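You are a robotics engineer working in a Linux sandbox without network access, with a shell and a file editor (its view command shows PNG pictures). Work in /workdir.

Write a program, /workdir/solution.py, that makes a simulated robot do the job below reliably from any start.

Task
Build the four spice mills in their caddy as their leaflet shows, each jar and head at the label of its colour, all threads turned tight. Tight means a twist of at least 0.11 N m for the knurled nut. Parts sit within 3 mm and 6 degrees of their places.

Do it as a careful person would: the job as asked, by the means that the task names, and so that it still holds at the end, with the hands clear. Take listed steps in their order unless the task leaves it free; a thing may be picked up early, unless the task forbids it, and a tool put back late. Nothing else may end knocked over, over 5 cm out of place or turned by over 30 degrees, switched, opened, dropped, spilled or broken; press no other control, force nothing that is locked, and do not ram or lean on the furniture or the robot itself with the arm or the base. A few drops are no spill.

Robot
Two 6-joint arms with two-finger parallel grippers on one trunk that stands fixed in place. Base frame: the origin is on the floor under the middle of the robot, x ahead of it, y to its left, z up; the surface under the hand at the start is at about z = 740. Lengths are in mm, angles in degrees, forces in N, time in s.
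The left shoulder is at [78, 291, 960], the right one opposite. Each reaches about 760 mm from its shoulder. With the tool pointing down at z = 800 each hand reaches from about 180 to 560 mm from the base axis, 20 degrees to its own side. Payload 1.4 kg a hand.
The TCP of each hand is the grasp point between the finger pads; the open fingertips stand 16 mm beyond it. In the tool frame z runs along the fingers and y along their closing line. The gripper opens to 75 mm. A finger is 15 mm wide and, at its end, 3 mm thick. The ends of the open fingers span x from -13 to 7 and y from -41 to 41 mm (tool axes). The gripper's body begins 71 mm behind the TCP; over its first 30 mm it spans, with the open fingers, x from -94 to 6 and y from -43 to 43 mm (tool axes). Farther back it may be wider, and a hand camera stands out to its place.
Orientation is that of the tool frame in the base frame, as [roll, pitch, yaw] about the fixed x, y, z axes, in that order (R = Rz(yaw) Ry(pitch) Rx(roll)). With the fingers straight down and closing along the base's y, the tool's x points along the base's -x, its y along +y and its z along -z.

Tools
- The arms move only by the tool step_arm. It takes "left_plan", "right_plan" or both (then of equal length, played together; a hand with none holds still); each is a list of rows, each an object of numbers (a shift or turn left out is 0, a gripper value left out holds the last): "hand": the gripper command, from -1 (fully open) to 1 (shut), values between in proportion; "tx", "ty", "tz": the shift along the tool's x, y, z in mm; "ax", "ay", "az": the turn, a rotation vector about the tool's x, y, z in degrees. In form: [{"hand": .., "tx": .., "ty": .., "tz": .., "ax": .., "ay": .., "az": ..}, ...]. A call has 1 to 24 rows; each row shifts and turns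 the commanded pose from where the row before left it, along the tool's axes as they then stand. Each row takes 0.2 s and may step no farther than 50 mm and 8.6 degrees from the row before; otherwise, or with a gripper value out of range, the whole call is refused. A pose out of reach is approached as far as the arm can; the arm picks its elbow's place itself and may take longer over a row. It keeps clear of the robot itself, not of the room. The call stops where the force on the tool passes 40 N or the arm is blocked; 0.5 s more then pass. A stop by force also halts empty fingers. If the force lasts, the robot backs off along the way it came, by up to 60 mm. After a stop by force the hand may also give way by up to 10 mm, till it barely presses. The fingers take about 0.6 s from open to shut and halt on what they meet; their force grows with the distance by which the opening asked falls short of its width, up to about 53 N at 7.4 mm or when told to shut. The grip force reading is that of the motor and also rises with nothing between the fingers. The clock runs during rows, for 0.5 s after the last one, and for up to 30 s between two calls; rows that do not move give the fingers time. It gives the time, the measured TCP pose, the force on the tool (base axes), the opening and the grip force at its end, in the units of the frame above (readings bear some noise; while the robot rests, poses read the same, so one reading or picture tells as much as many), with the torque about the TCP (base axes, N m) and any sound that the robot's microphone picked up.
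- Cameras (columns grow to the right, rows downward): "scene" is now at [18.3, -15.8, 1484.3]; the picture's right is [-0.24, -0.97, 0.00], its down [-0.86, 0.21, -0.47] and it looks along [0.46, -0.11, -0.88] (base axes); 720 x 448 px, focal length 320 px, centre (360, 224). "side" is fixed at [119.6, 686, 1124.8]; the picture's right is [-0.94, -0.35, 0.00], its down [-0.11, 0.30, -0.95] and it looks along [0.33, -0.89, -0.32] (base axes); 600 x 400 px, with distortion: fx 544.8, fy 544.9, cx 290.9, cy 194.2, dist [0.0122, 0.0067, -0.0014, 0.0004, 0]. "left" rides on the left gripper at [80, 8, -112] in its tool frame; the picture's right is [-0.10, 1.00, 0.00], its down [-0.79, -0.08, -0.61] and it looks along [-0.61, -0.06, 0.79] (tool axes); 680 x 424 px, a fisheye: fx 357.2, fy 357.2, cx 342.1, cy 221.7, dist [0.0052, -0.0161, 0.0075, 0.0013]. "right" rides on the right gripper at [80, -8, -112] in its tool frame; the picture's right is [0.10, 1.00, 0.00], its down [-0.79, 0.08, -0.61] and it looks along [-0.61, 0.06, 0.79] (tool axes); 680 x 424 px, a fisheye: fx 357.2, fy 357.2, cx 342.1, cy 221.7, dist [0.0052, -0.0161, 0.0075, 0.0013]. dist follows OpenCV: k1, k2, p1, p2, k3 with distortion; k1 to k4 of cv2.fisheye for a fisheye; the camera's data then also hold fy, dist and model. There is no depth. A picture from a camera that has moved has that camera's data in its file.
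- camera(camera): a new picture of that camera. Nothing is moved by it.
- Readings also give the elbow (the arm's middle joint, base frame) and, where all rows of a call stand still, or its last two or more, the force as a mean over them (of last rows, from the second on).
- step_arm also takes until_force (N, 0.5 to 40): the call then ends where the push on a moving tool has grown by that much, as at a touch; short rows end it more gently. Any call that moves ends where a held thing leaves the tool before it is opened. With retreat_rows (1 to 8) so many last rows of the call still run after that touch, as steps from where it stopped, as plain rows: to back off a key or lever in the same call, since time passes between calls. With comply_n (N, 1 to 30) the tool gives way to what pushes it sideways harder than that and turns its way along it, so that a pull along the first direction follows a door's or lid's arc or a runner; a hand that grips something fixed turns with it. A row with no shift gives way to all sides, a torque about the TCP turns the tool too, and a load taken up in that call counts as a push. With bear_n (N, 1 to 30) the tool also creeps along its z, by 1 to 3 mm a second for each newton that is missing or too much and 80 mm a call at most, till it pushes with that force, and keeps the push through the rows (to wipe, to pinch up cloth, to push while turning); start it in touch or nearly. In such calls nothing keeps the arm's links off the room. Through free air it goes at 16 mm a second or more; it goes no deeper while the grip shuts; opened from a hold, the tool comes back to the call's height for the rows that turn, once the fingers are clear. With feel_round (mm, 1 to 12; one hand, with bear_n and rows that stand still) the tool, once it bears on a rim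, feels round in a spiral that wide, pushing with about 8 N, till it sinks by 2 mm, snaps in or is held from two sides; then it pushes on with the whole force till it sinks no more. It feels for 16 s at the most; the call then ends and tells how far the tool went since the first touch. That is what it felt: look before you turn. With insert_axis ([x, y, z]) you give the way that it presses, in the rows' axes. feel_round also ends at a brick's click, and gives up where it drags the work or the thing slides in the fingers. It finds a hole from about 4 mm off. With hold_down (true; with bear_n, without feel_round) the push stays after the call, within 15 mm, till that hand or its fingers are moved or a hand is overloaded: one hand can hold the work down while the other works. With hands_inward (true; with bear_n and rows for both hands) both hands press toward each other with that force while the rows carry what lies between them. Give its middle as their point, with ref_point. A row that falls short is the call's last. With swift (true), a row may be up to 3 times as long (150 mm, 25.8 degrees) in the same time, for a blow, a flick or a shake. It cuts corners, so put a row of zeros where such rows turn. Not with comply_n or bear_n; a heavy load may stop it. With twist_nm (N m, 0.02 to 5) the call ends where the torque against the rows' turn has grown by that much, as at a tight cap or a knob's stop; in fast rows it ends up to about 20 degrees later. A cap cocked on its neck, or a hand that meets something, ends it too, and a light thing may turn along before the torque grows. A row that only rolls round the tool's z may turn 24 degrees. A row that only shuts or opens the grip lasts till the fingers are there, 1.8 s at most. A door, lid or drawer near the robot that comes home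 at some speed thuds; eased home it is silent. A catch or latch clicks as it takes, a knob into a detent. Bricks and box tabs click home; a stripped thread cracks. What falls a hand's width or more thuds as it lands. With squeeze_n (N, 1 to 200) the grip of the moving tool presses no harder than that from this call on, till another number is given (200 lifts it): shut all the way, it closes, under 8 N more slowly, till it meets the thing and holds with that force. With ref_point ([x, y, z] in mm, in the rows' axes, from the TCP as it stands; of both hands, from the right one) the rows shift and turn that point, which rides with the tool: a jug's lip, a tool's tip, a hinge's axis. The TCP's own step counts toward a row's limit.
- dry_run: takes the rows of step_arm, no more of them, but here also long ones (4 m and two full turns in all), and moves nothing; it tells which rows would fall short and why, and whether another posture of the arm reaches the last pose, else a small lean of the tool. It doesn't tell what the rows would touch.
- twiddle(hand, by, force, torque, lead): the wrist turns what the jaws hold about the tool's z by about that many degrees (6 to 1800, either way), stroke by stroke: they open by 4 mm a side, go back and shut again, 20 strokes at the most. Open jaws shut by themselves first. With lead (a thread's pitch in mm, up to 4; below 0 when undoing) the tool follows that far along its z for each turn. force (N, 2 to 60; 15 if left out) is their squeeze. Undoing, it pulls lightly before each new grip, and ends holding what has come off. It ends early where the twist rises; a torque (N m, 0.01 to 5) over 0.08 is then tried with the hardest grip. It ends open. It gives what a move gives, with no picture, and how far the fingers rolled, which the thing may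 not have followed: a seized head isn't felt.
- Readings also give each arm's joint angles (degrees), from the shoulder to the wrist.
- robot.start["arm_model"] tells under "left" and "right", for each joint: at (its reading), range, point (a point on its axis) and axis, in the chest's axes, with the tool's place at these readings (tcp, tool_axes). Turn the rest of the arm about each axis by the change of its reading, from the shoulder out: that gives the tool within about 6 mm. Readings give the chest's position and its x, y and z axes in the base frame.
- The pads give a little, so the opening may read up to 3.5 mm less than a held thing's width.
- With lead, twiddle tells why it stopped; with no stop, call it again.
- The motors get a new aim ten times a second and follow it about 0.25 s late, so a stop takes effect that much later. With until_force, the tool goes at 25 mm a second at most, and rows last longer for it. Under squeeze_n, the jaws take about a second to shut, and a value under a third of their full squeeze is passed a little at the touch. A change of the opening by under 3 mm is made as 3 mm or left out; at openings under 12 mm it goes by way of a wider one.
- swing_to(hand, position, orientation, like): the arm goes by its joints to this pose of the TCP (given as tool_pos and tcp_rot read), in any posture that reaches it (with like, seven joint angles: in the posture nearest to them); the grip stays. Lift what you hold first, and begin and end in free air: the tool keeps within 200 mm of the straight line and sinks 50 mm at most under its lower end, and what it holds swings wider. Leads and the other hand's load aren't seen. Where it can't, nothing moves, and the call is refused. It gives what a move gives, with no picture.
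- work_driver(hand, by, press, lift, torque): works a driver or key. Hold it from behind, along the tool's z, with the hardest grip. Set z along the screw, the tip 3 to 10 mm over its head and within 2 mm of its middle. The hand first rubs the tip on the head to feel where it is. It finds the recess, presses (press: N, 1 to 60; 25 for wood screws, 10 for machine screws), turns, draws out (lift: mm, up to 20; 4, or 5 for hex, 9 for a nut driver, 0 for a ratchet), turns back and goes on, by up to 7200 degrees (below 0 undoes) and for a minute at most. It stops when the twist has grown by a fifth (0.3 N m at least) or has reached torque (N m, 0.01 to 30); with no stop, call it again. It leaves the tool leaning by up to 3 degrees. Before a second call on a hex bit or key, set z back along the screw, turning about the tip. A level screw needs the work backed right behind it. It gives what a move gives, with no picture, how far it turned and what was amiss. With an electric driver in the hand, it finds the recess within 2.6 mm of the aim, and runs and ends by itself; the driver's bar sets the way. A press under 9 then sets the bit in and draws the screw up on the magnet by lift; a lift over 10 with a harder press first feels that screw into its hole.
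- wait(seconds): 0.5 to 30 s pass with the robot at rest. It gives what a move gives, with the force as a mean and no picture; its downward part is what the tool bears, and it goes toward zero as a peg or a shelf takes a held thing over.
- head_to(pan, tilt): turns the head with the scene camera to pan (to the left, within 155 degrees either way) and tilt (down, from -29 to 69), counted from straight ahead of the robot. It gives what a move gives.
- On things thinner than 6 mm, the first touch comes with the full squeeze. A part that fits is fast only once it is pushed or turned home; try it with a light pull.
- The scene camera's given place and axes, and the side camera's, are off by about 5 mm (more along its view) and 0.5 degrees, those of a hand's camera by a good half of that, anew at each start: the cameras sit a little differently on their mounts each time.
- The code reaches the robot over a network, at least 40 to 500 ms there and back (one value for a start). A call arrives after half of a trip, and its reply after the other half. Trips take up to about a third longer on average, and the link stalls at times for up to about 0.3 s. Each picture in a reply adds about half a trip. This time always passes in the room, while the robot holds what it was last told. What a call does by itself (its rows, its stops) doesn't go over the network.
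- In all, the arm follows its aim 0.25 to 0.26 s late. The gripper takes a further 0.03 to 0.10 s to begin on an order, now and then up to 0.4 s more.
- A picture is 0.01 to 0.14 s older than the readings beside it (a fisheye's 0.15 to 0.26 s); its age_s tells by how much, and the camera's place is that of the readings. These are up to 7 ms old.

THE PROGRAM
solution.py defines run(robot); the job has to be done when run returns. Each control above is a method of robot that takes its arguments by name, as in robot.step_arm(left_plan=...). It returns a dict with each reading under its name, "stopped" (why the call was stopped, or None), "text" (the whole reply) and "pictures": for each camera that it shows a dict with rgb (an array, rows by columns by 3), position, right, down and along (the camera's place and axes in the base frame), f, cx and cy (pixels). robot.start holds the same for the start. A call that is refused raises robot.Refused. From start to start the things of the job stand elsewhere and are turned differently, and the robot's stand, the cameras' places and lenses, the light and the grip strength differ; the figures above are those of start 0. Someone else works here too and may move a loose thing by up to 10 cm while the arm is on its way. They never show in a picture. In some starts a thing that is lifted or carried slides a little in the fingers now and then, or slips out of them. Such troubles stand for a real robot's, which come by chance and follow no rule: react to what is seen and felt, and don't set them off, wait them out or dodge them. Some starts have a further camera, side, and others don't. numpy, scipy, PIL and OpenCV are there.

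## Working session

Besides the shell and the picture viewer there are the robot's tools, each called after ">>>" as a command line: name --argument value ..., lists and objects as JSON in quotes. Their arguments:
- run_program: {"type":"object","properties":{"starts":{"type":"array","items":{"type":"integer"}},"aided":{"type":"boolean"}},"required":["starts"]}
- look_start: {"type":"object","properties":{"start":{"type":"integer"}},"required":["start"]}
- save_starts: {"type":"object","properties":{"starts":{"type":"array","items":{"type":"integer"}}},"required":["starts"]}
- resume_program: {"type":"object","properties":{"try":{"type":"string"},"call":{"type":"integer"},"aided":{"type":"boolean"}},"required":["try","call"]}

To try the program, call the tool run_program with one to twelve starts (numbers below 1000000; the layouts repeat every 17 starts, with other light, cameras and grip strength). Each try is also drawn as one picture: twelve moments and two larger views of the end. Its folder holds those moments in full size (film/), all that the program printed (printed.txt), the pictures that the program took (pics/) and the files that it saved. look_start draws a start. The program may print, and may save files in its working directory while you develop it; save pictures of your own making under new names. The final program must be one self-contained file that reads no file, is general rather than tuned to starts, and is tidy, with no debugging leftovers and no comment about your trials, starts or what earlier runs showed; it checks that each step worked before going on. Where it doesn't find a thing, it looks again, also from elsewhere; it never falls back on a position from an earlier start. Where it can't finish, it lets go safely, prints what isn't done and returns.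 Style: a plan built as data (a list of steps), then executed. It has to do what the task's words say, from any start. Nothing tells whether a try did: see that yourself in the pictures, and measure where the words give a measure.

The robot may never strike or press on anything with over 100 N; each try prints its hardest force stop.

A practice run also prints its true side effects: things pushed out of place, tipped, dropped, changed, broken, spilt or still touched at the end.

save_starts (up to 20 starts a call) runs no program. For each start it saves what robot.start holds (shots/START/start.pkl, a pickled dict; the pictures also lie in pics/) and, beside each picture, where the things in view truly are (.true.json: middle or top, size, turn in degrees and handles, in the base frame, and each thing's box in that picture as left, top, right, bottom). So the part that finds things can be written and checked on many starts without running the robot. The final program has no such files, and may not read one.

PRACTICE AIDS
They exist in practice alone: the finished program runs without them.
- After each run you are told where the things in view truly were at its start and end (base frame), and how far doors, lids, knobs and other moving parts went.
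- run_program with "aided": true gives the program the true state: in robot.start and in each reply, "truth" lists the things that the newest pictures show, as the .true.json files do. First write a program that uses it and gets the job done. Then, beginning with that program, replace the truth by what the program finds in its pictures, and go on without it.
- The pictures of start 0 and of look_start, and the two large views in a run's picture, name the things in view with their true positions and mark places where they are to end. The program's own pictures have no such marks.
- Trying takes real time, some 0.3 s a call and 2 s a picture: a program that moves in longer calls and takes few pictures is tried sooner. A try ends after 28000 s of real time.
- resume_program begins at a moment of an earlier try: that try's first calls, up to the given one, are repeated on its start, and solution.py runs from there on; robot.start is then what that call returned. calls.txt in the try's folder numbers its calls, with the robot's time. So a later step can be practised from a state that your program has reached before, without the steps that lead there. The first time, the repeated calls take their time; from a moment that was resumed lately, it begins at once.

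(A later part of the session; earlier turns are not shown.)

>>> run_program --starts '[0,2,4,7,8,13]'

```text
start 0: the program ran to its end; ended at 1092 s after 441 calls; force stops 0; side effects: none; picture: runs/038_start0/film.png
truly, at the start (base frame, mm): sea salt mill jar middle [302.0, 121.0, 800.0], turned 19.0 degrees; grinding ring middle [317.0, -74.0, 748.0], turned 53.0 degrees; grinding cone middle [381.0, 158.0, 753.0], turned 89.0 degrees; blue mill head middle [507.0, -449.0, 755.0], turned 173.0 degrees; pink salt mill jar middle [440.0, 61.0, 800.0], turned 29.0 degrees; grinding ring middle [293.0, -205.0, 748.0], turned 17.0 degrees; grinding cone middle [387.0, -94.0, 753.0], turned -2.0 degrees; red mill head middle [327.0, -434.0, 755.0], turned -162.0 degrees; pepper mill jar middle [486.0, 155.0, 800.0], turned 94.0 degrees; grinding ring middle [366.0, -200.0, 748.0], turned -107.0 degrees; grinding cone middle [383.0, -154.0, 753.0], turned -85.0 degrees; black mill head middle [300.0, -509.0, 755.0], turned -161.0 degrees; dill seed mill jar middle [315.0, 30.0, 800.0], turned -5.0 degrees; grinding ring middle [351.0, -328.0, 748.0], turned 72.0 degrees; grinding cone middle [345.0, -263.0, 753.0], turned -92.0 degrees; green mill head middle [433.0, -404.0, 755.0], turned -177.0 degrees
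truly, at the end (base frame, mm): sea salt mill jar middle [302.0, 121.0, 800.0], turned 19.0 degrees; grinding ring middle [317.0, -74.0, 748.0], turned 53.0 degrees; grinding cone middle [381.0, 158.0, 753.0], turned 89.0 degrees; blue mill head middle [507.0, -449.0, 755.0], turned 173.0 degrees; pink salt mill jar middle [440.0, 61.0, 800.0], turned 29.0 degrees; grinding ring middle [293.0, -205.0, 748.0], turned 17.0 degrees; grinding cone middle [387.0, -94.0, 753.0], turned -2.0 degrees; red mill head middle [327.0, -434.0, 755.0], turned -162.0 degrees; pepper mill jar middle [486.0, 156.0, 800.0], turned 95.0 degrees; grinding ring middle [366.0, -200.0, 748.0], turned -107.0 degrees; grinding cone middle [383.0, -154.0, 753.0], turned -85.0 degrees; black mill head middle [300.0, -509.0, 755.0], turned -161.0 degrees; dill seed mill jar middle [315.0, 30.0, 800.0], turned -5.0 degrees; grinding ring middle [351.0, -328.0, 748.0], turned 72.0 degrees; grinding cone middle [345.0, -265.0, 753.0], turned -93.0 degrees; green mill head middle [433.0, -404.0, 755.0], turned -177.0 degrees
tip failed nut the nut does not get down to the table
once: test
once: the nut cannot be found
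once: the left arm has no free way
once: there is no way to stand the nut on the table
once: there is no way to stand the nut on the table
once: there is no way to stand the nut on the table
once: there is no way to stand the nut on the table
FAILED nut there is no way to stand the nut on the table

start 2: the program ran to its end; ended at 1360 s after 616 calls; force stops 0; side effects: none; picture: runs/038_start2/film.png
truly, at the start (base frame, mm): sea salt mill jar middle [369.0, 230.0, 800.0], turned -165.0 degrees; grinding ring middle [497.0, 143.0, 748.0], turned -157.0 degrees; grinding cone middle [538.0, 33.0, 753.0], turned -177.0 degrees; blue mill head middle [450.0, -376.0, 755.0], turned 143.0 degrees; pink salt mill jar middle [411.0, 152.0, 800.0], turned 157.0 degrees; grinding ring middle [320.0, -44.0, 748.0], turned 82.0 degrees; grinding cone middle [314.0, 9.0, 753.0], turned -162.0 degrees; red mill head middle [345.0, -249.0, 755.0], turned -139.0 degrees; pepper mill jar middle [551.0, 221.0, 800.0], turned 40.0 degrees; grinding ring middle [278.0, 204.0, 748.0], turned 2.0 degrees; grinding cone middle [374.0, 73.0, 753.0], turned -110.0 degrees; black mill head middle [333.0, -391.0, 755.0], turned 69.0 degrees; dill seed mill jar middle [303.0, 73.0, 800.0], turned -88.0 degrees; grinding ring middle [385.0, -177.0, 748.0], turned -67.0 degrees; grinding cone middle [317.0, -176.0, 753.0], turned -3.0 degrees; green mill head middle [470.0, -295.0, 755.0], turned -81.0 degrees
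truly, at the end (base frame, mm): sea salt mill jar middle [367.0, 231.0, 800.0], turned -167.0 degrees; grinding ring middle [497.0, 143.0, 748.0], turned -157.0 degrees; grinding cone middle [538.0, 33.0, 753.0], turned -177.0 degrees; blue mill head middle [450.0, -376.0, 755.0], turned 143.0 degrees; pink salt mill jar middle [411.0, 152.0, 800.0], turned 157.0 degrees; grinding ring middle [285.0, -50.0, 748.0], turned 124.0 degrees; grinding cone middle [314.0, 9.0, 753.0], turned -162.0 degrees; red mill head middle [295.0, -286.0, 755.0], turned 105.0 degrees; pepper mill jar middle [551.0, 221.0, 800.0], turned 40.0 degrees; grinding ring middle [278.0, 204.0, 748.0], turned 2.0 degrees; grinding cone middle [374.0, 73.0, 753.0], turned -110.0 degrees; black mill head middle [333.0, -391.0, 755.0], turned 69.0 degrees; dill seed mill jar middle [303.0, 73.0, 800.0], turned -88.0 degrees; grinding ring middle [385.0, -177.0, 748.0], turned -67.0 degrees; grinding cone middle [317.0, -176.0, 753.0], turned -3.0 degrees; green mill head middle [470.0, -295.0, 755.0], turned -81.0 degrees
once: test
stood nut
tip failed head the red head is not where it was
once: test
stood head
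once: test
once: the nut cannot be found
stood nut
once: test
once: the nut is not where it was
stood ring
once: test
stood head
the blue jar slid in the fingers and was put back

start 4: the program ran to its end; ended at 1592 s after 614 calls; force stops 0; side effects: none; picture: runs/038_start4/film.png
truly, at the start (base frame, mm): sea salt mill jar middle [316.0, 284.0, 800.0], turned -82.0 degrees; grinding ring middle [385.0, 291.0, 748.0], turned -137.0 degrees; grinding cone middle [248.0, 294.0, 753.0], turned -148.0 degrees; blue mill head middle [478.0, -317.0, 755.0], turned 157.0 degrees; pink salt mill jar middle [436.0, 175.0, 800.0], turned -95.0 degrees; grinding ring middle [268.0, -96.0, 748.0], turned -115.0 degrees; grinding cone middle [236.0, 245.0, 753.0], turned 98.0 degrees; red mill head middle [307.0, -225.0, 755.0], turned -88.0 degrees; pepper mill jar middle [519.0, 289.0, 800.0], turned -60.0 degrees; grinding ring middle [288.0, -14.0, 748.0], turned 128.0 degrees; grinding cone middle [317.0, 93.0, 753.0], turned -103.0 degrees; black mill head middle [285.0, -323.0, 755.0], turned 49.0 degrees; dill seed mill jar middle [297.0, 195.0, 800.0], turned -72.0 degrees; grinding ring middle [338.0, -105.0, 748.0], turned -84.0 degrees; grinding cone middle [335.0, -158.0, 753.0], turned 166.0 degrees; green mill head middle [390.0, -293.0, 755.0], turned -109.0 degrees
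truly, at the end (base frame, mm): sea salt mill jar middle [317.0, 284.0, 800.0], turned -82.0 degrees; grinding ring middle [385.0, 291.0, 748.0], turned -137.0 degrees; grinding cone middle [248.0, 294.0, 753.0], turned -148.0 degrees; blue mill head middle [478.0, -317.0, 755.0], turned 157.0 degrees; pink salt mill jar middle [436.0, 175.0, 800.0], turned -95.0 degrees; grinding ring middle [268.0, -96.0, 748.0], turned -115.0 degrees; grinding cone middle [236.0, 245.0, 753.0], turned 98.0 degrees; red mill head middle [265.0, 60.0, 755.0], turned -3.0 degrees; pepper mill jar middle [519.0, 289.0, 800.0], turned -60.0 degrees; grinding ring middle [452.0, -240.0, 748.0], turned 61.0 degrees; grinding cone middle [317.0, 93.0, 753.0], turned -103.0 degrees; black mill head middle [285.0, -323.0, 755.0], turned 49.0 degrees; dill seed mill jar middle [297.0, 195.0, 800.0], turned -72.0 degrees; grinding ring middle [338.0, -105.0, 748.0], turned -84.0 degrees; grinding cone middle [335.0, -158.0, 753.0], turned 166.0 degrees; green mill head middle [545.0, -333.0, 755.0], turned -138.0 degrees
tip failed nut no way to tip
once: test
stood nut
once: test
stood head
once: test
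once: the nut cannot be found
once: a pose lies out of the right arm's reach
stood nut
once: test
stood ring
once: test
stood head
the blue jar slid in the fingers and was put back

start 7: the program ran to its end; ended at 2629 s after 1076 calls; force stops 0; side effects: none; picture: runs/038_start7/film.png
truly, at the start (base frame, mm): sea salt mill jar middle [295.0, 196.0, 800.0], turned -137.0 degrees; grinding ring middle [377.0, -160.0, 748.0], turned -5.0 degrees; grinding cone middle [530.0, 168.0, 753.0], turned 139.0 degrees; blue mill head middle [613.0, -415.0, 755.0], turned -100.0 degrees; pink salt mill jar middle [528.0, 102.0, 800.0], turned -168.0 degrees; grinding ring middle [459.0, 102.0, 748.0], turned 60.0 degrees; grinding cone middle [290.0, -176.0, 753.0], turned -180.0 degrees; red mill head middle [276.0, -356.0, 755.0], turned -8.0 degrees; pepper mill jar middle [635.0, 143.0, 800.0], turned -9.0 degrees; grinding ring middle [338.0, -305.0, 748.0], turned -172.0 degrees; grinding cone middle [541.0, -134.0, 753.0], turned 103.0 degrees; black mill head middle [321.0, -437.0, 755.0], turned 112.0 degrees; dill seed mill jar middle [369.0, 104.0, 800.0], turned 120.0 degrees; grinding ring middle [380.0, -253.0, 748.0], turned 93.0 degrees; grinding cone middle [306.0, -236.0, 753.0], turned 22.0 degrees; green mill head middle [436.0, -352.0, 755.0], turned -50.0 degrees
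truly, at the end (base frame, mm): sea salt mill jar middle [295.0, 196.0, 800.0], turned -137.0 degrees; grinding ring middle [377.0, -160.0, 748.0], turned -5.0 degrees; grinding cone middle [530.0, 168.0, 753.0], turned 139.0 degrees; blue mill head middle [613.0, -415.0, 755.0], turned -100.0 degrees; pink salt mill jar middle [528.0, 102.0, 800.0], turned -168.0 degrees; grinding ring middle [459.0, 102.0, 748.0], turned 60.0 degrees; grinding cone middle [290.0, -176.0, 753.0], turned -180.0 degrees; red mill head middle [276.0, -356.0, 755.0], turned -8.0 degrees; pepper mill jar middle [635.0, 143.0, 800.0], turned -9.0 degrees; grinding ring middle [338.0, -305.0, 748.0], turned -172.0 degrees; grinding cone middle [541.0, -134.0, 753.0], turned 103.0 degrees; black mill head middle [321.0, -437.0, 755.0], turned 112.0 degrees; dill seed mill jar middle [369.0, 104.0, 800.0], turned 120.0 degrees; grinding ring middle [380.0, -253.0, 748.0], turned 93.0 degrees; grinding cone middle [306.0, -236.0, 753.0], turned 22.0 degrees; green mill head middle [351.0, -363.0, 755.0], turned 45.0 degrees
once: test
stood nut
once: test
stood head
once: test
once: the nut cannot be found
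once: the nut cannot be found
once: the nut cannot be found
once: the nut cannot be found
once: the nut cannot be found
once: the nut is out of sight
FAILED nut the nut is out of sight

start 8: the program ran to its end; ended at 590 s after 232 calls; force stops 0; side effects: sm nut1 is still touched; picture: runs/038_start8/film.png
truly, at the start (base frame, mm): sea salt mill jar middle [302.0, 111.0, 800.0], turned -84.0 degrees; grinding ring middle [321.0, 217.0, 748.0], turned 81.0 degrees; grinding cone middle [431.0, 180.0, 753.0], turned -174.0 degrees; blue mill head middle [480.0, -359.0, 755.0], turned 22.0 degrees; pink salt mill jar middle [446.0, 123.0, 800.0], turned -99.0 degrees; grinding ring middle [248.0, 211.0, 748.0], turned 30.0 degrees; grinding cone middle [327.0, -343.0, 753.0], turned -36.0 degrees; red mill head middle [285.0, -292.0, 755.0], turned -90.0 degrees; pepper mill jar middle [503.0, 203.0, 800.0], turned -77.0 degrees; grinding ring middle [249.0, -150.0, 748.0], turned 178.0 degrees; grinding cone middle [488.0, 38.0, 753.0], turned 105.0 degrees; black mill head middle [256.0, -358.0, 755.0], turned 100.0 degrees; dill seed mill jar middle [294.0, 38.0, 800.0], turned -2.0 degrees; grinding ring middle [320.0, -172.0, 748.0], turned -85.0 degrees; grinding cone middle [293.0, -31.0, 753.0], turned 115.0 degrees; green mill head middle [348.0, -282.0, 755.0], turned 10.0 degrees
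truly, at the end (base frame, mm): sea salt mill jar middle [302.0, 111.0, 800.0], turned -84.0 degrees; grinding ring middle [321.0, 217.0, 748.0], turned 81.0 degrees; grinding cone middle [431.0, 180.0, 753.0], turned -174.0 degrees; blue mill head middle [480.0, -359.0, 755.0], turned 22.0 degrees; pink salt mill jar middle [446.0, 123.0, 800.0], turned -99.0 degrees; grinding ring middle [248.0, 211.0, 748.0], turned 30.0 degrees; grinding cone middle [327.0, -343.0, 753.0], turned -36.0 degrees; red mill head middle [285.0, -292.0, 755.0], turned -90.0 degrees; pepper mill jar middle [503.0, 203.0, 800.0], turned -77.0 degrees; grinding ring middle [249.0, -150.0, 748.0], turned 178.0 degrees; grinding cone middle [488.0, 38.0, 753.0], turned 105.0 degrees; black mill head middle [256.0, -358.0, 755.0], turned 100.0 degrees; dill seed mill jar middle [297.0, 44.0, 800.0], turned -7.0 degrees; grinding ring middle [320.0, -172.0, 748.0], turned -85.0 degrees; grinding cone middle [296.0, -8.0, 753.0], turned 123.0 degrees; green mill head middle [348.0, -282.0, 755.0], turned 10.0 degrees
tip failed nut the nut is not where it was
once: test
once: a pose lies out of the right arm's reach
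once: something holds up the hand with the nut
once: something holds up the hand with the nut
once: something holds up the hand with the nut
once: something holds up the hand with the nut
once: something holds up the hand with the nut
FAILED nut something holds up the hand with the nut
the nut has swung in the fingers
the nut does not get down to the table
the nut has swung in the fingers

start 13: the program ran to its end; ended at 1264 s after 564 calls; force stops 0; side effects: none; picture: runs/038_start13/film.png
truly, at the start (base frame, mm): sea salt mill jar middle [327.0, 194.0, 800.0], turned -111.0 degrees; grinding ring middle [632.0, 240.0, 748.0], turned -9.0 degrees; grinding cone middle [540.0, -83.0, 753.0], turned 27.0 degrees; blue mill head middle [564.0, -415.0, 755.0], turned -89.0 degrees; pink salt mill jar middle [445.0, 77.0, 800.0], turned -57.0 degrees; grinding ring middle [294.0, 62.0, 748.0], turned 54.0 degrees; grinding cone middle [453.0, 199.0, 753.0], turned -161.0 degrees; red mill head middle [317.0, -276.0, 755.0], turned -171.0 degrees; pepper mill jar middle [484.0, 147.0, 800.0], turned -1.0 degrees; grinding ring middle [338.0, -181.0, 748.0], turned -62.0 degrees; grinding cone middle [352.0, 11.0, 753.0], turned -97.0 degrees; black mill head middle [323.0, -357.0, 755.0], turned -65.0 degrees; dill seed mill jar middle [365.0, 102.0, 800.0], turned -80.0 degrees; grinding ring middle [442.0, -412.0, 748.0], turned 104.0 degrees; grinding cone middle [355.0, -95.0, 753.0], turned -143.0 degrees; green mill head middle [413.0, -344.0, 755.0], turned 58.0 degrees
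truly, at the end (base frame, mm): sea salt mill jar middle [325.0, 195.0, 800.0], turned -110.0 degrees; grinding ring middle [632.0, 240.0, 748.0], turned -9.0 degrees; grinding cone middle [540.0, -83.0, 753.0], turned 27.0 degrees; blue mill head middle [564.0, -415.0, 755.0], turned -89.0 degrees; pink salt mill jar middle [445.0, 77.0, 800.0], turned -57.0 degrees; grinding ring middle [372.0, -287.0, 748.0], turned -19.0 degrees; grinding cone middle [453.0, 199.0, 753.0], turned -161.0 degrees; red mill head middle [315.0, -269.0, 755.0], turned -158.0 degrees; pepper mill jar middle [484.0, 147.0, 800.0], turned -1.0 degrees; grinding ring middle [338.0, -181.0, 748.0], turned -62.0 degrees; grinding cone middle [352.0, 11.0, 753.0], turned -97.0 degrees; black mill head middle [323.0, -357.0, 755.0], turned -65.0 degrees; dill seed mill jar middle [365.0, 102.0, 800.0], turned -80.0 degrees; grinding ring middle [442.0, -412.0, 748.0], turned 104.0 degrees; grinding cone middle [355.0, -95.0, 753.0], turned -143.0 degrees; green mill head middle [299.0, 60.0, 755.0], turned 96.0 degrees
tip failed nut the fingers did not get hold of the nut
once: test
stood nut
once: test
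stood head
tip failed nut the nut does not get down to the table
once: test
stood nut
once: test
once: the red head is not where it was
stood ring
once: test
once: the nut is not where it was
stood head
the blue jar slid in the fingers and was put back
```

```bash
cd /workdir/runs; for s in 0 8; do echo == $s; grep -v "neighbours\|TIGHT WAY" 038_start$s/log.txt | sed -n '9,200p' | cut -c1-150 | awk '!/candidate/ || $(NF-1)>0.5' | head -75; done
```

```text
== 0
[82] head [([316.0, -435.0, 740.0], 1.51, 5), ([289.0, -510.0, 740.0], 1.47, 4), ([421.0, -406.0, 740.0], 1.41, 8), ([495.0, -450.0, 740.0], 1.37, 9),
[82] ring [([339.0, -329.0, 740.0], 1.64, 7), ([354.0, -201.0, 740.0], 1.61, 11), ([305.0, -75.0, 740.0], 1.58, 8), ([281.0, -206.0, 740.0], 1.49, 7),
[82] cone [([376.0, -95.0, 740.0], 1.27, 12), ([371.0, -156.0, 740.0], 1.27, 12), ([369.0, 158.0, 740.0], 1.23, 10), ([333.0, -264.0, 740.0], 1.18, 9)
[82] nut [([492.0, -392.0, 740.0], 1.19, 7), ([380.0, -486.0, 740.0], 1.19, 5), ([255.0, -282.0, 740.0], 1.17, 6), ([584.0, -498.0, 740.0], 0.93, 5), 
[82] head [array([226., 104., 101.]), array([50., 49., 51.]), array([ 84. , 124.5,  87. ]), array([40.5, 58.5, 89. ])] ['red', 'black', 'green', 'blue
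[82] jar [array([86., 44., 42.]), array([52., 62., 78.]), array([50., 69., 51.]), array([30., 30., 31.])] ['red', 'blue', 'green', 'black']
[82] pockets [array([ 69. ,  83.5, 118. ]), array([136.,  71.,  68.]), array([85., 82., 80.]), array([ 89. , 117.5,  89. ])] {'blue': 117.0, 'red': 39
[82] TIP nut [ 255.25 -281.75  740.  ] 16.5 [515.55  77.99 750.84] [-0.28 -0.94  0.17] right -40.0 -50
[85] spot nut [2.4  0.45 0.05] -0.0 1.43
[87] spot nut [-0.23 -0.01  0.21] 0.0 1.51
[87] way up 1.5 1.0
[89] take miss [-0.34  0.34  0.81 -0.19 -0.4  -0.03] F[-1.8 -0.5  1.4] Mz0.02 w38.0 g0.1 
[90] shut F[-2.3 -0.5  0.6] Mz0.0 w20.4 g25.9 
[91] lifted [-9.53  0.   20.99] F[ 2.8  0.4 -2.6] Mz0.01 w20.4 g25.7 
[92] load nut [0.74 0.31 0.06] [ 0.02  0.87 -0.  ] 1.61 20.4
[92] slide 0.7
[95] load nut [ 0.16  0.04 -0.01] [-0.02  0.47  0.  ] 1.73 20.4
[97] load nut [ 0.06  0.01 -0.45] [-0.01 -0.59  0.  ] 1.75 20.4
[99] load nut [ 0.04 -0.02 -0.3 ] [-0.02 -0.62  0.  ] 1.61 20.4
[100] lower 4.5 (0, 0) [-1.5  -0.17  3.87] F[-1.4 -1.8  0. ] Mz0.08 w20.2 g31.6 
[101] lower 3 (0, 0) [-0.26 -0.08  3.23] F[-0.7 -1.   1.6] Mz-0.02 w20.2 g30.7 
[102] lower -1 (0, 0) [-0.22  0.25  0.45] F[-1.2 -1.   1.7] Mz0.01 w20.2 g31.3 
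[103] lower -3 (0, 0) [0.16 0.59 0.41] F[-0.7 -0.6  2.4] Mz0.0 w20.2 g31.4 
[106] TIP nut [515.55  77.99 751.  ] 19.4 [573.75 102.   756.04] [-0.04  0.34 -0.94] left 120 140.0
[112] spot nut [ 4.96  1.04 -1.54] -4.7 1.24
[114] spot nut [ 1.04 -0.61 -0.17] 0.4 1.24
[116] spot nut [-0.82 -0.35  0.61] 0.1 1.04
[120] take miss [ 0.62 -0.79  1.9  -0.66 -0.65  0.24] F[-2.7  0.7  0.8] Mz-0.05 w38.0 g0.0 
[121] shut F[-0.3  1.3  3. ] Mz-0.02 w21.0 g26.5 
[123] lifted [-0.74  0.    9.92] F[-4.9  1.5 -1.5] Mz0.03 w21.0 g26.7 
[124] load nut [-0.4  -0.15  0.45] [ 0.   -1.32 -0.  ] 1.19 21.0
[124] slide 0.6
[128] load nut [ 0.56  0.28 -0.5 ] [0.02 0.66 0.  ] 1.85 21.0
[130] load nut [ 0.09  0.13 -0.14] [-0.01 -0.09 -0.  ] 1.42 21.0
[131] lower 4.5 (0, 0) [ 0.04 -1.12 11.54] F[-6.3  0.5  5. ] Mz0.15 w21.0 g26.8 
[132] lower 3 (0, 0) [-0.17 -1.54 11.26] F[-5.2  0.8  6.5] Mz0.15 w21.0 g25.9 
[133] lower 2.5 (0, 0) [-0.54 -3.27 10.95] F[-3.9 -0.3  6.7] Mz0.12 w21.0 g26.6 
[134] lower 2.5 (0, 0) [-0.37 -6.86  9.82] F[-4.3 -0.7  6.1] Mz0.08 w21.0 g26.0 
[135] lower 2.5 (0, 0) [ 5.08 -8.86  8.99] F[ 2.7 -3.5  7.9] Mz0.18 w21.0 g26.5 
[136] lower -1 (0, 0) [ 5.84 -8.99  9.05] F[ 2.8 -4.3  9.7] Mz0.14 w21.0 g25.9 
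[137] lower -3 (0, 0) [ 6.02 -7.63  8.93] F[ 3.2 -4.1 11.7] Mz0.11 w21.0 g25.2 
[137] TIP FAILED the nut does not get down to the table
[138] ASIDE nut 120.0 110 2.0 [358.34 -41.12 752.66] [ 0.85  0.49 -0.17]
[141] load nut [ 0.02 -0.11  0.09] [ 0.01 -0.88  0.  ] 1.4 21.0
[143] load nut [-0.03 -0.21 -0.1 ] [-0.03  0.46  0.  ] 1.4 21.0
[144] lower 4.5 (0, 0) [-1.24  1.12  2.57] F[0.6 0.4 1.5] Mz-0.02 w21.0 g26.1 
[145] lower 3 (0, 0) [-0.83  0.32  2.34] F[ 0.5 -0.5  1.5] Mz0.04 w21.0 g26.5 
[146] lower 2.5 (0, 0) [-0.13 -0.06  1.82] F[-0.1  0.5  1.3] Mz0.02 w21.0 g26.1 
[147] lower -1 (0, 0) [-0.    0.21  0.21] F[-1.3 -0.5  4.7] Mz0.04 w21.0 g26.0 
[148] lower -3 (0, 0) [-0.03  0.32  0.09] F[-0.9  0.7  5.5] Mz0.01 w21.0 g26.2 
[150] TROUBLE test
[182] candidate nut [452.65 133.78 745.4 ] [-1.   -0.04  0.08] 0.55 4
[285] candidate nut [306.94 235.54 757.04] [-0.53 -0.68  0.51] 0.51 12
[285] TROUBLE the nut cannot be found
[318] candidate nut [508.41 -60.32 760.71] [-0.92  0.04 -0.39] 0.69 5
[328] candidate nut [ 502.72 -222.34  761.67] [-0.95  0.06  0.31] 1.52 1
[339] candidate nut [452.86 225.86 744.75] [-0.9   0.41  0.15] 0.55 4
[390] TROUBLE the left arm has no free way
[420] candidate nut [305.22 -58.92 742.97] [ 0.07 -0.71  0.7 ] 0.9 7
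[426] candidate nut [281.96 104.64 757.03] [-0.92  0.36 -0.13] 0.56 6
[433] candidate nut [ 495.44 -112.11  740.94] [ 0.91  0.04 -0.41] 0.55 4
[433] TROUBLE there is no way to stand the nut on the table
[435] TROUBLE there is no way to stand the nut on the table
[437] TROUBLE there is no way to stand the nut on the table
[438] TROUBLE there is no way to stand the nut on the table
[438] FAILED there is no way to stand the nut on the table
== 8
[86] head [([280.0, -290.0, 740.0], 1.74, 9), ([252.0, -356.0, 740.0], 1.69, 7), ([476.0, -356.0, 740.0], 1.46, 9), ([343.0, -280.0, 740.0], 1.39, 11)
[86] ring [([240.0, 212.0, 740.0], 1.68, 6), ([244.0, -149.0, 740.0], 1.67, 4), ([312.0, 220.0, 740.0], 1.67, 10), ([315.0, -170.0, 740.0], 1.59, 8), 
[86] cone [([323.0, -340.0, 740.0], 1.36, 9), ([286.0, -30.0, 740.0], 1.19, 7), ([422.0, 183.0, 740.0], 1.02, 12), ([480.0, 42.0, 740.0], 0.99, 16), (
[86] nut [([241.0, -232.0, 740.0], 1.36, 5), ([311.0, -112.0, 740.0], 1.21, 9), ([448.0, -272.0, 740.0], 1.17, 8), ([235.0, -413.0, 740.0], 1.08, 6), 
[86] head [array([166.,  48.,  41.]), array([53.5, 47. , 44. ]), array([ 43. ,  70. , 115.5]), array([ 64., 114.,  63.])] ['red', 'black', 'blue', 'gr
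[86] jar [array([100.,  52.,  48.]), array([65., 74., 92.]), array([47. , 61.5, 41. ]), array([44.5, 43. , 44. ])] ['red', 'blue', 'green', 'black']
[86] pockets [array([45., 57., 71.]), array([133.,  46.,  41.]), array([42., 38., 33.]), array([ 68.5, 101. ,  63. ])] {'blue': 117.0, 'red': 39.0, 'b
[86] TIP nut [ 311.25 -112.25  740.  ] 15.9 [294.2  -97.69 750.84] [0.8  0.58 0.17] left 50.0 60
[91] spot nut [-1.53  1.55 -0.  ] -0.0 1.72
[93] spot nut [ 1.66  0.25 -0.61] 0.0 1.59
[95] spot nut [-0.13 -0.57  0.75] -0.0 0.95
[95] way up 0.95 0.65
[96] take miss [-1.07  0.87 -1.05  0.59  0.17 -0.38] F[-0.9  2.5  1.8] Mz-0.04 w38.0 g0.0 
[97] shut F[-1.5  2.9  1.4] Mz-0.05 w20.7 g27.4 
[99] lifted [10.37  0.   17.09] F[ 1.8 -3.7 -1.2] Mz0.05 w20.7 g27.9 
[100] load nut [ 0.02 -0.07  1.49] [-0.05  4.66 -0.  ] 1.49 20.7
[100] slide 2.5
[103] load nut [-0.07 -0.05 -0.06] [-0.03  0.38  0.  ] 1.69 20.7
[105] load nut [ 0.02 -0.03  0.12] [-0.02  0.34  0.  ] 1.59 20.7
[106] lower 4.5 (0, 0) [-0.76 -0.01  3.89] F[0.2 0.2 1.4] Mz0.02 w20.7 g28.6 
[107] lower -1 (0, 0) [-1.85  1.27 -1.14] F[0.  0.3 1.3] Mz-0.01 w20.7 g27.7 
[108] lower -3 (0, 0) [-1.85  1.16 -1.63] F[-0.9  1.5  4.2] Mz-0.04 w20.7 g27.3 
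[110] TIP nut [294.2  -97.69 751.  ] 10.6 [299.25 -94.   755.96] [-0.17  0.3  -0.94] left -110 -130.0
[113] spot nut [ 0.53  4.52 -0.1 ] 1.0 0.49
[113] TIP FAILED the nut is not where it was
[115] TROUBLE test
[128] candidate nut [318.25 -72.   754.  ] [ 0.  0. -1.] 1.41 5
[128] RIGHT nut [318.25 -72.   754.  ] 180 right lean -130.0 -120 4.8 5.0 [ 354.66 -387.12  752.66] [-0.85  0.49 -0.17] 150
[134] spot nut [ 0.57 -0.54 -0.59] 0.0 1.28
[136] spot nut [-0.22  0.44  0.91] 0.0 0.82
[136] way up 0.82 0.65
[138] take miss [-0.25 -0.6   0.1  -0.23 -0.2  -0.19] F[-1.6 -1.9  2.1] Mz0.02 w38.0 g0.2 
[139] shut F[-1.7 -0.1  1.8] Mz0.04 w20.9 g28.7 
[140] lifted [-3.64  0.    8.4 ] F[ 0.2 -0.7 -2.5] Mz0.02 w20.8 g28.7 
[141] load nut [ 0.88 -0.02 -1.42] [-0.01 -3.75  0.  ] 1.25 20.8
[141] slide 1.4
[141] TROUBLE a pose lies out of the right arm's reach
[142] ASIDE nut -130.0 -120 6.0 [ 309.25 -400.25  752.66] [ 0.    0.98 -0.17]
[145] load nut [ 3.51 -0.12 -5.28] [-0.02  2.1  -0.  ] 1.05 20.8
[147] load nut [-10.55  -0.05  15.01] [0.02 8.64 0.  ] 1.16 20.8
[148] lower 4.5 (0, 0) [-0.68 -0.09  3.04] F[ 1.6 -2.4 -2. ] Mz-0.02 w20.8 g28.9 
[149] lower -1 (0, 0) [-0.9  -0.06 -2.35] F[-0.2 -0.4  1.3] Mz0.0 w20.8 g28.6 
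[150] lower -3 (0, 0) [-1.07 -0.11 -3.86] F[-0.6 -0.1  0.7] Mz-0.04 w20.8 g29.2 
[152] RIGHT nut [ 309.25 -400.25  751.  ] 90 right lean -60 -30.0 3.0 4.2 [249.25 -84.   745.45] [-0.5  -0.07  0.87] -1
[154] spot nut [-0.93  4.27 -2.7 ] 2.4 0.98
[156] spot nut [ 0.5  -0.3   1.66] -0.4 0.45
[158] take miss [ 0.62  0.01  0.87  0.27 -0.09 -0.2 ] F[0.3 0.1 1.5] Mz-0.06 w38.8 g0.0 
[159] shut F[-0.2 -1.   2.4] Mz0.06 w20.8 g27.7 
[160] lifted [-11.91   0.    17.2 ] F[ 0.3  0.7 -2.7] Mz-0.01 w20.8 g27.9 
[161] load nut [ 12.83   0.08 -15.82] [-0.01 -7.83  0.  ] 0.88 20.8
[161] slide 19.7
[164] load nut [ 8.61 -0.13 -5.54] [ 0.01 -6.41 -0.  ] 0.79 20.3
[166] load nut [ 0.1  -0.06  0.1 ] [-0.02  0.55  0.  ] 0.77 20.3
[167] lower 4.5 (0, 0) [-2.22  2.68 29.76] F[-4.6  0.1 13.9] Mz-0.16 w20.3 g29.5 
[169] lower 3 (0, 0) [-1.26  2.87 29.47] F[-5.2  0.2 18.3] Mz-0.05 w20.3 g29.0 
[169] TROUBLE something holds up the hand with the nut
[170] ASIDE nut -70.0 -40.0 9.6 [229.25  16.   745.31] [-0.25  0.43  0.87]
[173] load nut [ 0.12 -0.16  0.12] [0.   0.96 0.  ] 1.06 20.3
[175] load nut [-0.31  0.06  0.07] [ 0.  -0.4  0. ] 0.73 20.3
[177] load nut [-0.08  0.02  0.06] [0.01 0.04 0.  ] 0.8 20.3
[179] lower 4.5 (0, 0) [ 3.74 11.72 44.59] F[-4.2 -9.4 28.7] Mz-0.68 w20.2 g28.7 
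[179] TROUBLE something holds up the hand with the nut
[181] ASIDE nut -70.0 -40.0 9.7 [ 229.25 -104.    745.5 ] [-0.48 -0.13  0.87]
[184] load nut [-0.22  0.04 -0.16] [-0.   -1.57  0.  ] 0.72 20.3
[186] load nut [ 0.05  0.21 -0.09] [-0.01  0.21  0.  ] 0.73 20.3
[188] lower 4.5 (0, 0) [ 3.27  3.5  29.43] F[ 1.9  2.  18.9] Mz0.26 w20.2 g29.1 
[188] TROUBLE something holds up the hand with the nut
[189] ASIDE nut -70.0 -70 1.1 [314.66 -90.88 751.  ] [-0.87 -0.5   0.  ]
[191] load nut [-0.1  -0.21  0.4 ] [-0.01 -0.18  0.  ] 1.04 20.2
[193] load nut [-0.02  0.    0.16] [-0.01  0.6   0.  ] 1.04 20.2
[195] load nut [ 0.16 -0.01 -0.01] [0.02 0.7  0.  ] 0.95 20.2
[196] lower 4.5 (0, 0) [-1.67 -1.36 11.85] F[-2.3 -0.6 16.9] Mz0.05 w20.0 g27.2 
[196] TROUBLE something holds up the hand with the nut
[197] ASIDE nut -70.0 -70 1.1 [ 314.66 -397.12  751.  ] [-0.87  0.5   0.  ]
[199] load nut [-8.08 -0.13 -0.02] [ -0.01 -15.82   0.  ] 1.27 20.0
```

```bash
cd /workdir/dev; cat sn.py; python sn.py 038_start8 100 166
```

```text
import sys,glob,cv2,numpy as np
run=sys.argv[1]; lo=int(sys.argv[2]) if len(sys.argv)>2 else 0; hi=int(sys.argv[3]) if len(sys.argv)>3 else 99999; key=sys.argv[4] if len(sys.argv)>4 else ''
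F=[f for f in sorted(glob.glob(f'/workdir/runs/{run}/snaps/*.png')) if lo<=int(f.split('/')[-1][:4])<=hi and key in f.split('/')[-1]][:20]
I=[cv2.imread(f) for f in F]; n=4 if len(I)<=16 else 5
while len(I)%n: I.append(I[0]*0)
cv2.imwrite('/workdir/v/a.png',np.vstack([np.hstack(I[k:k+n]) for k in range(0,len(I),n)]))
```

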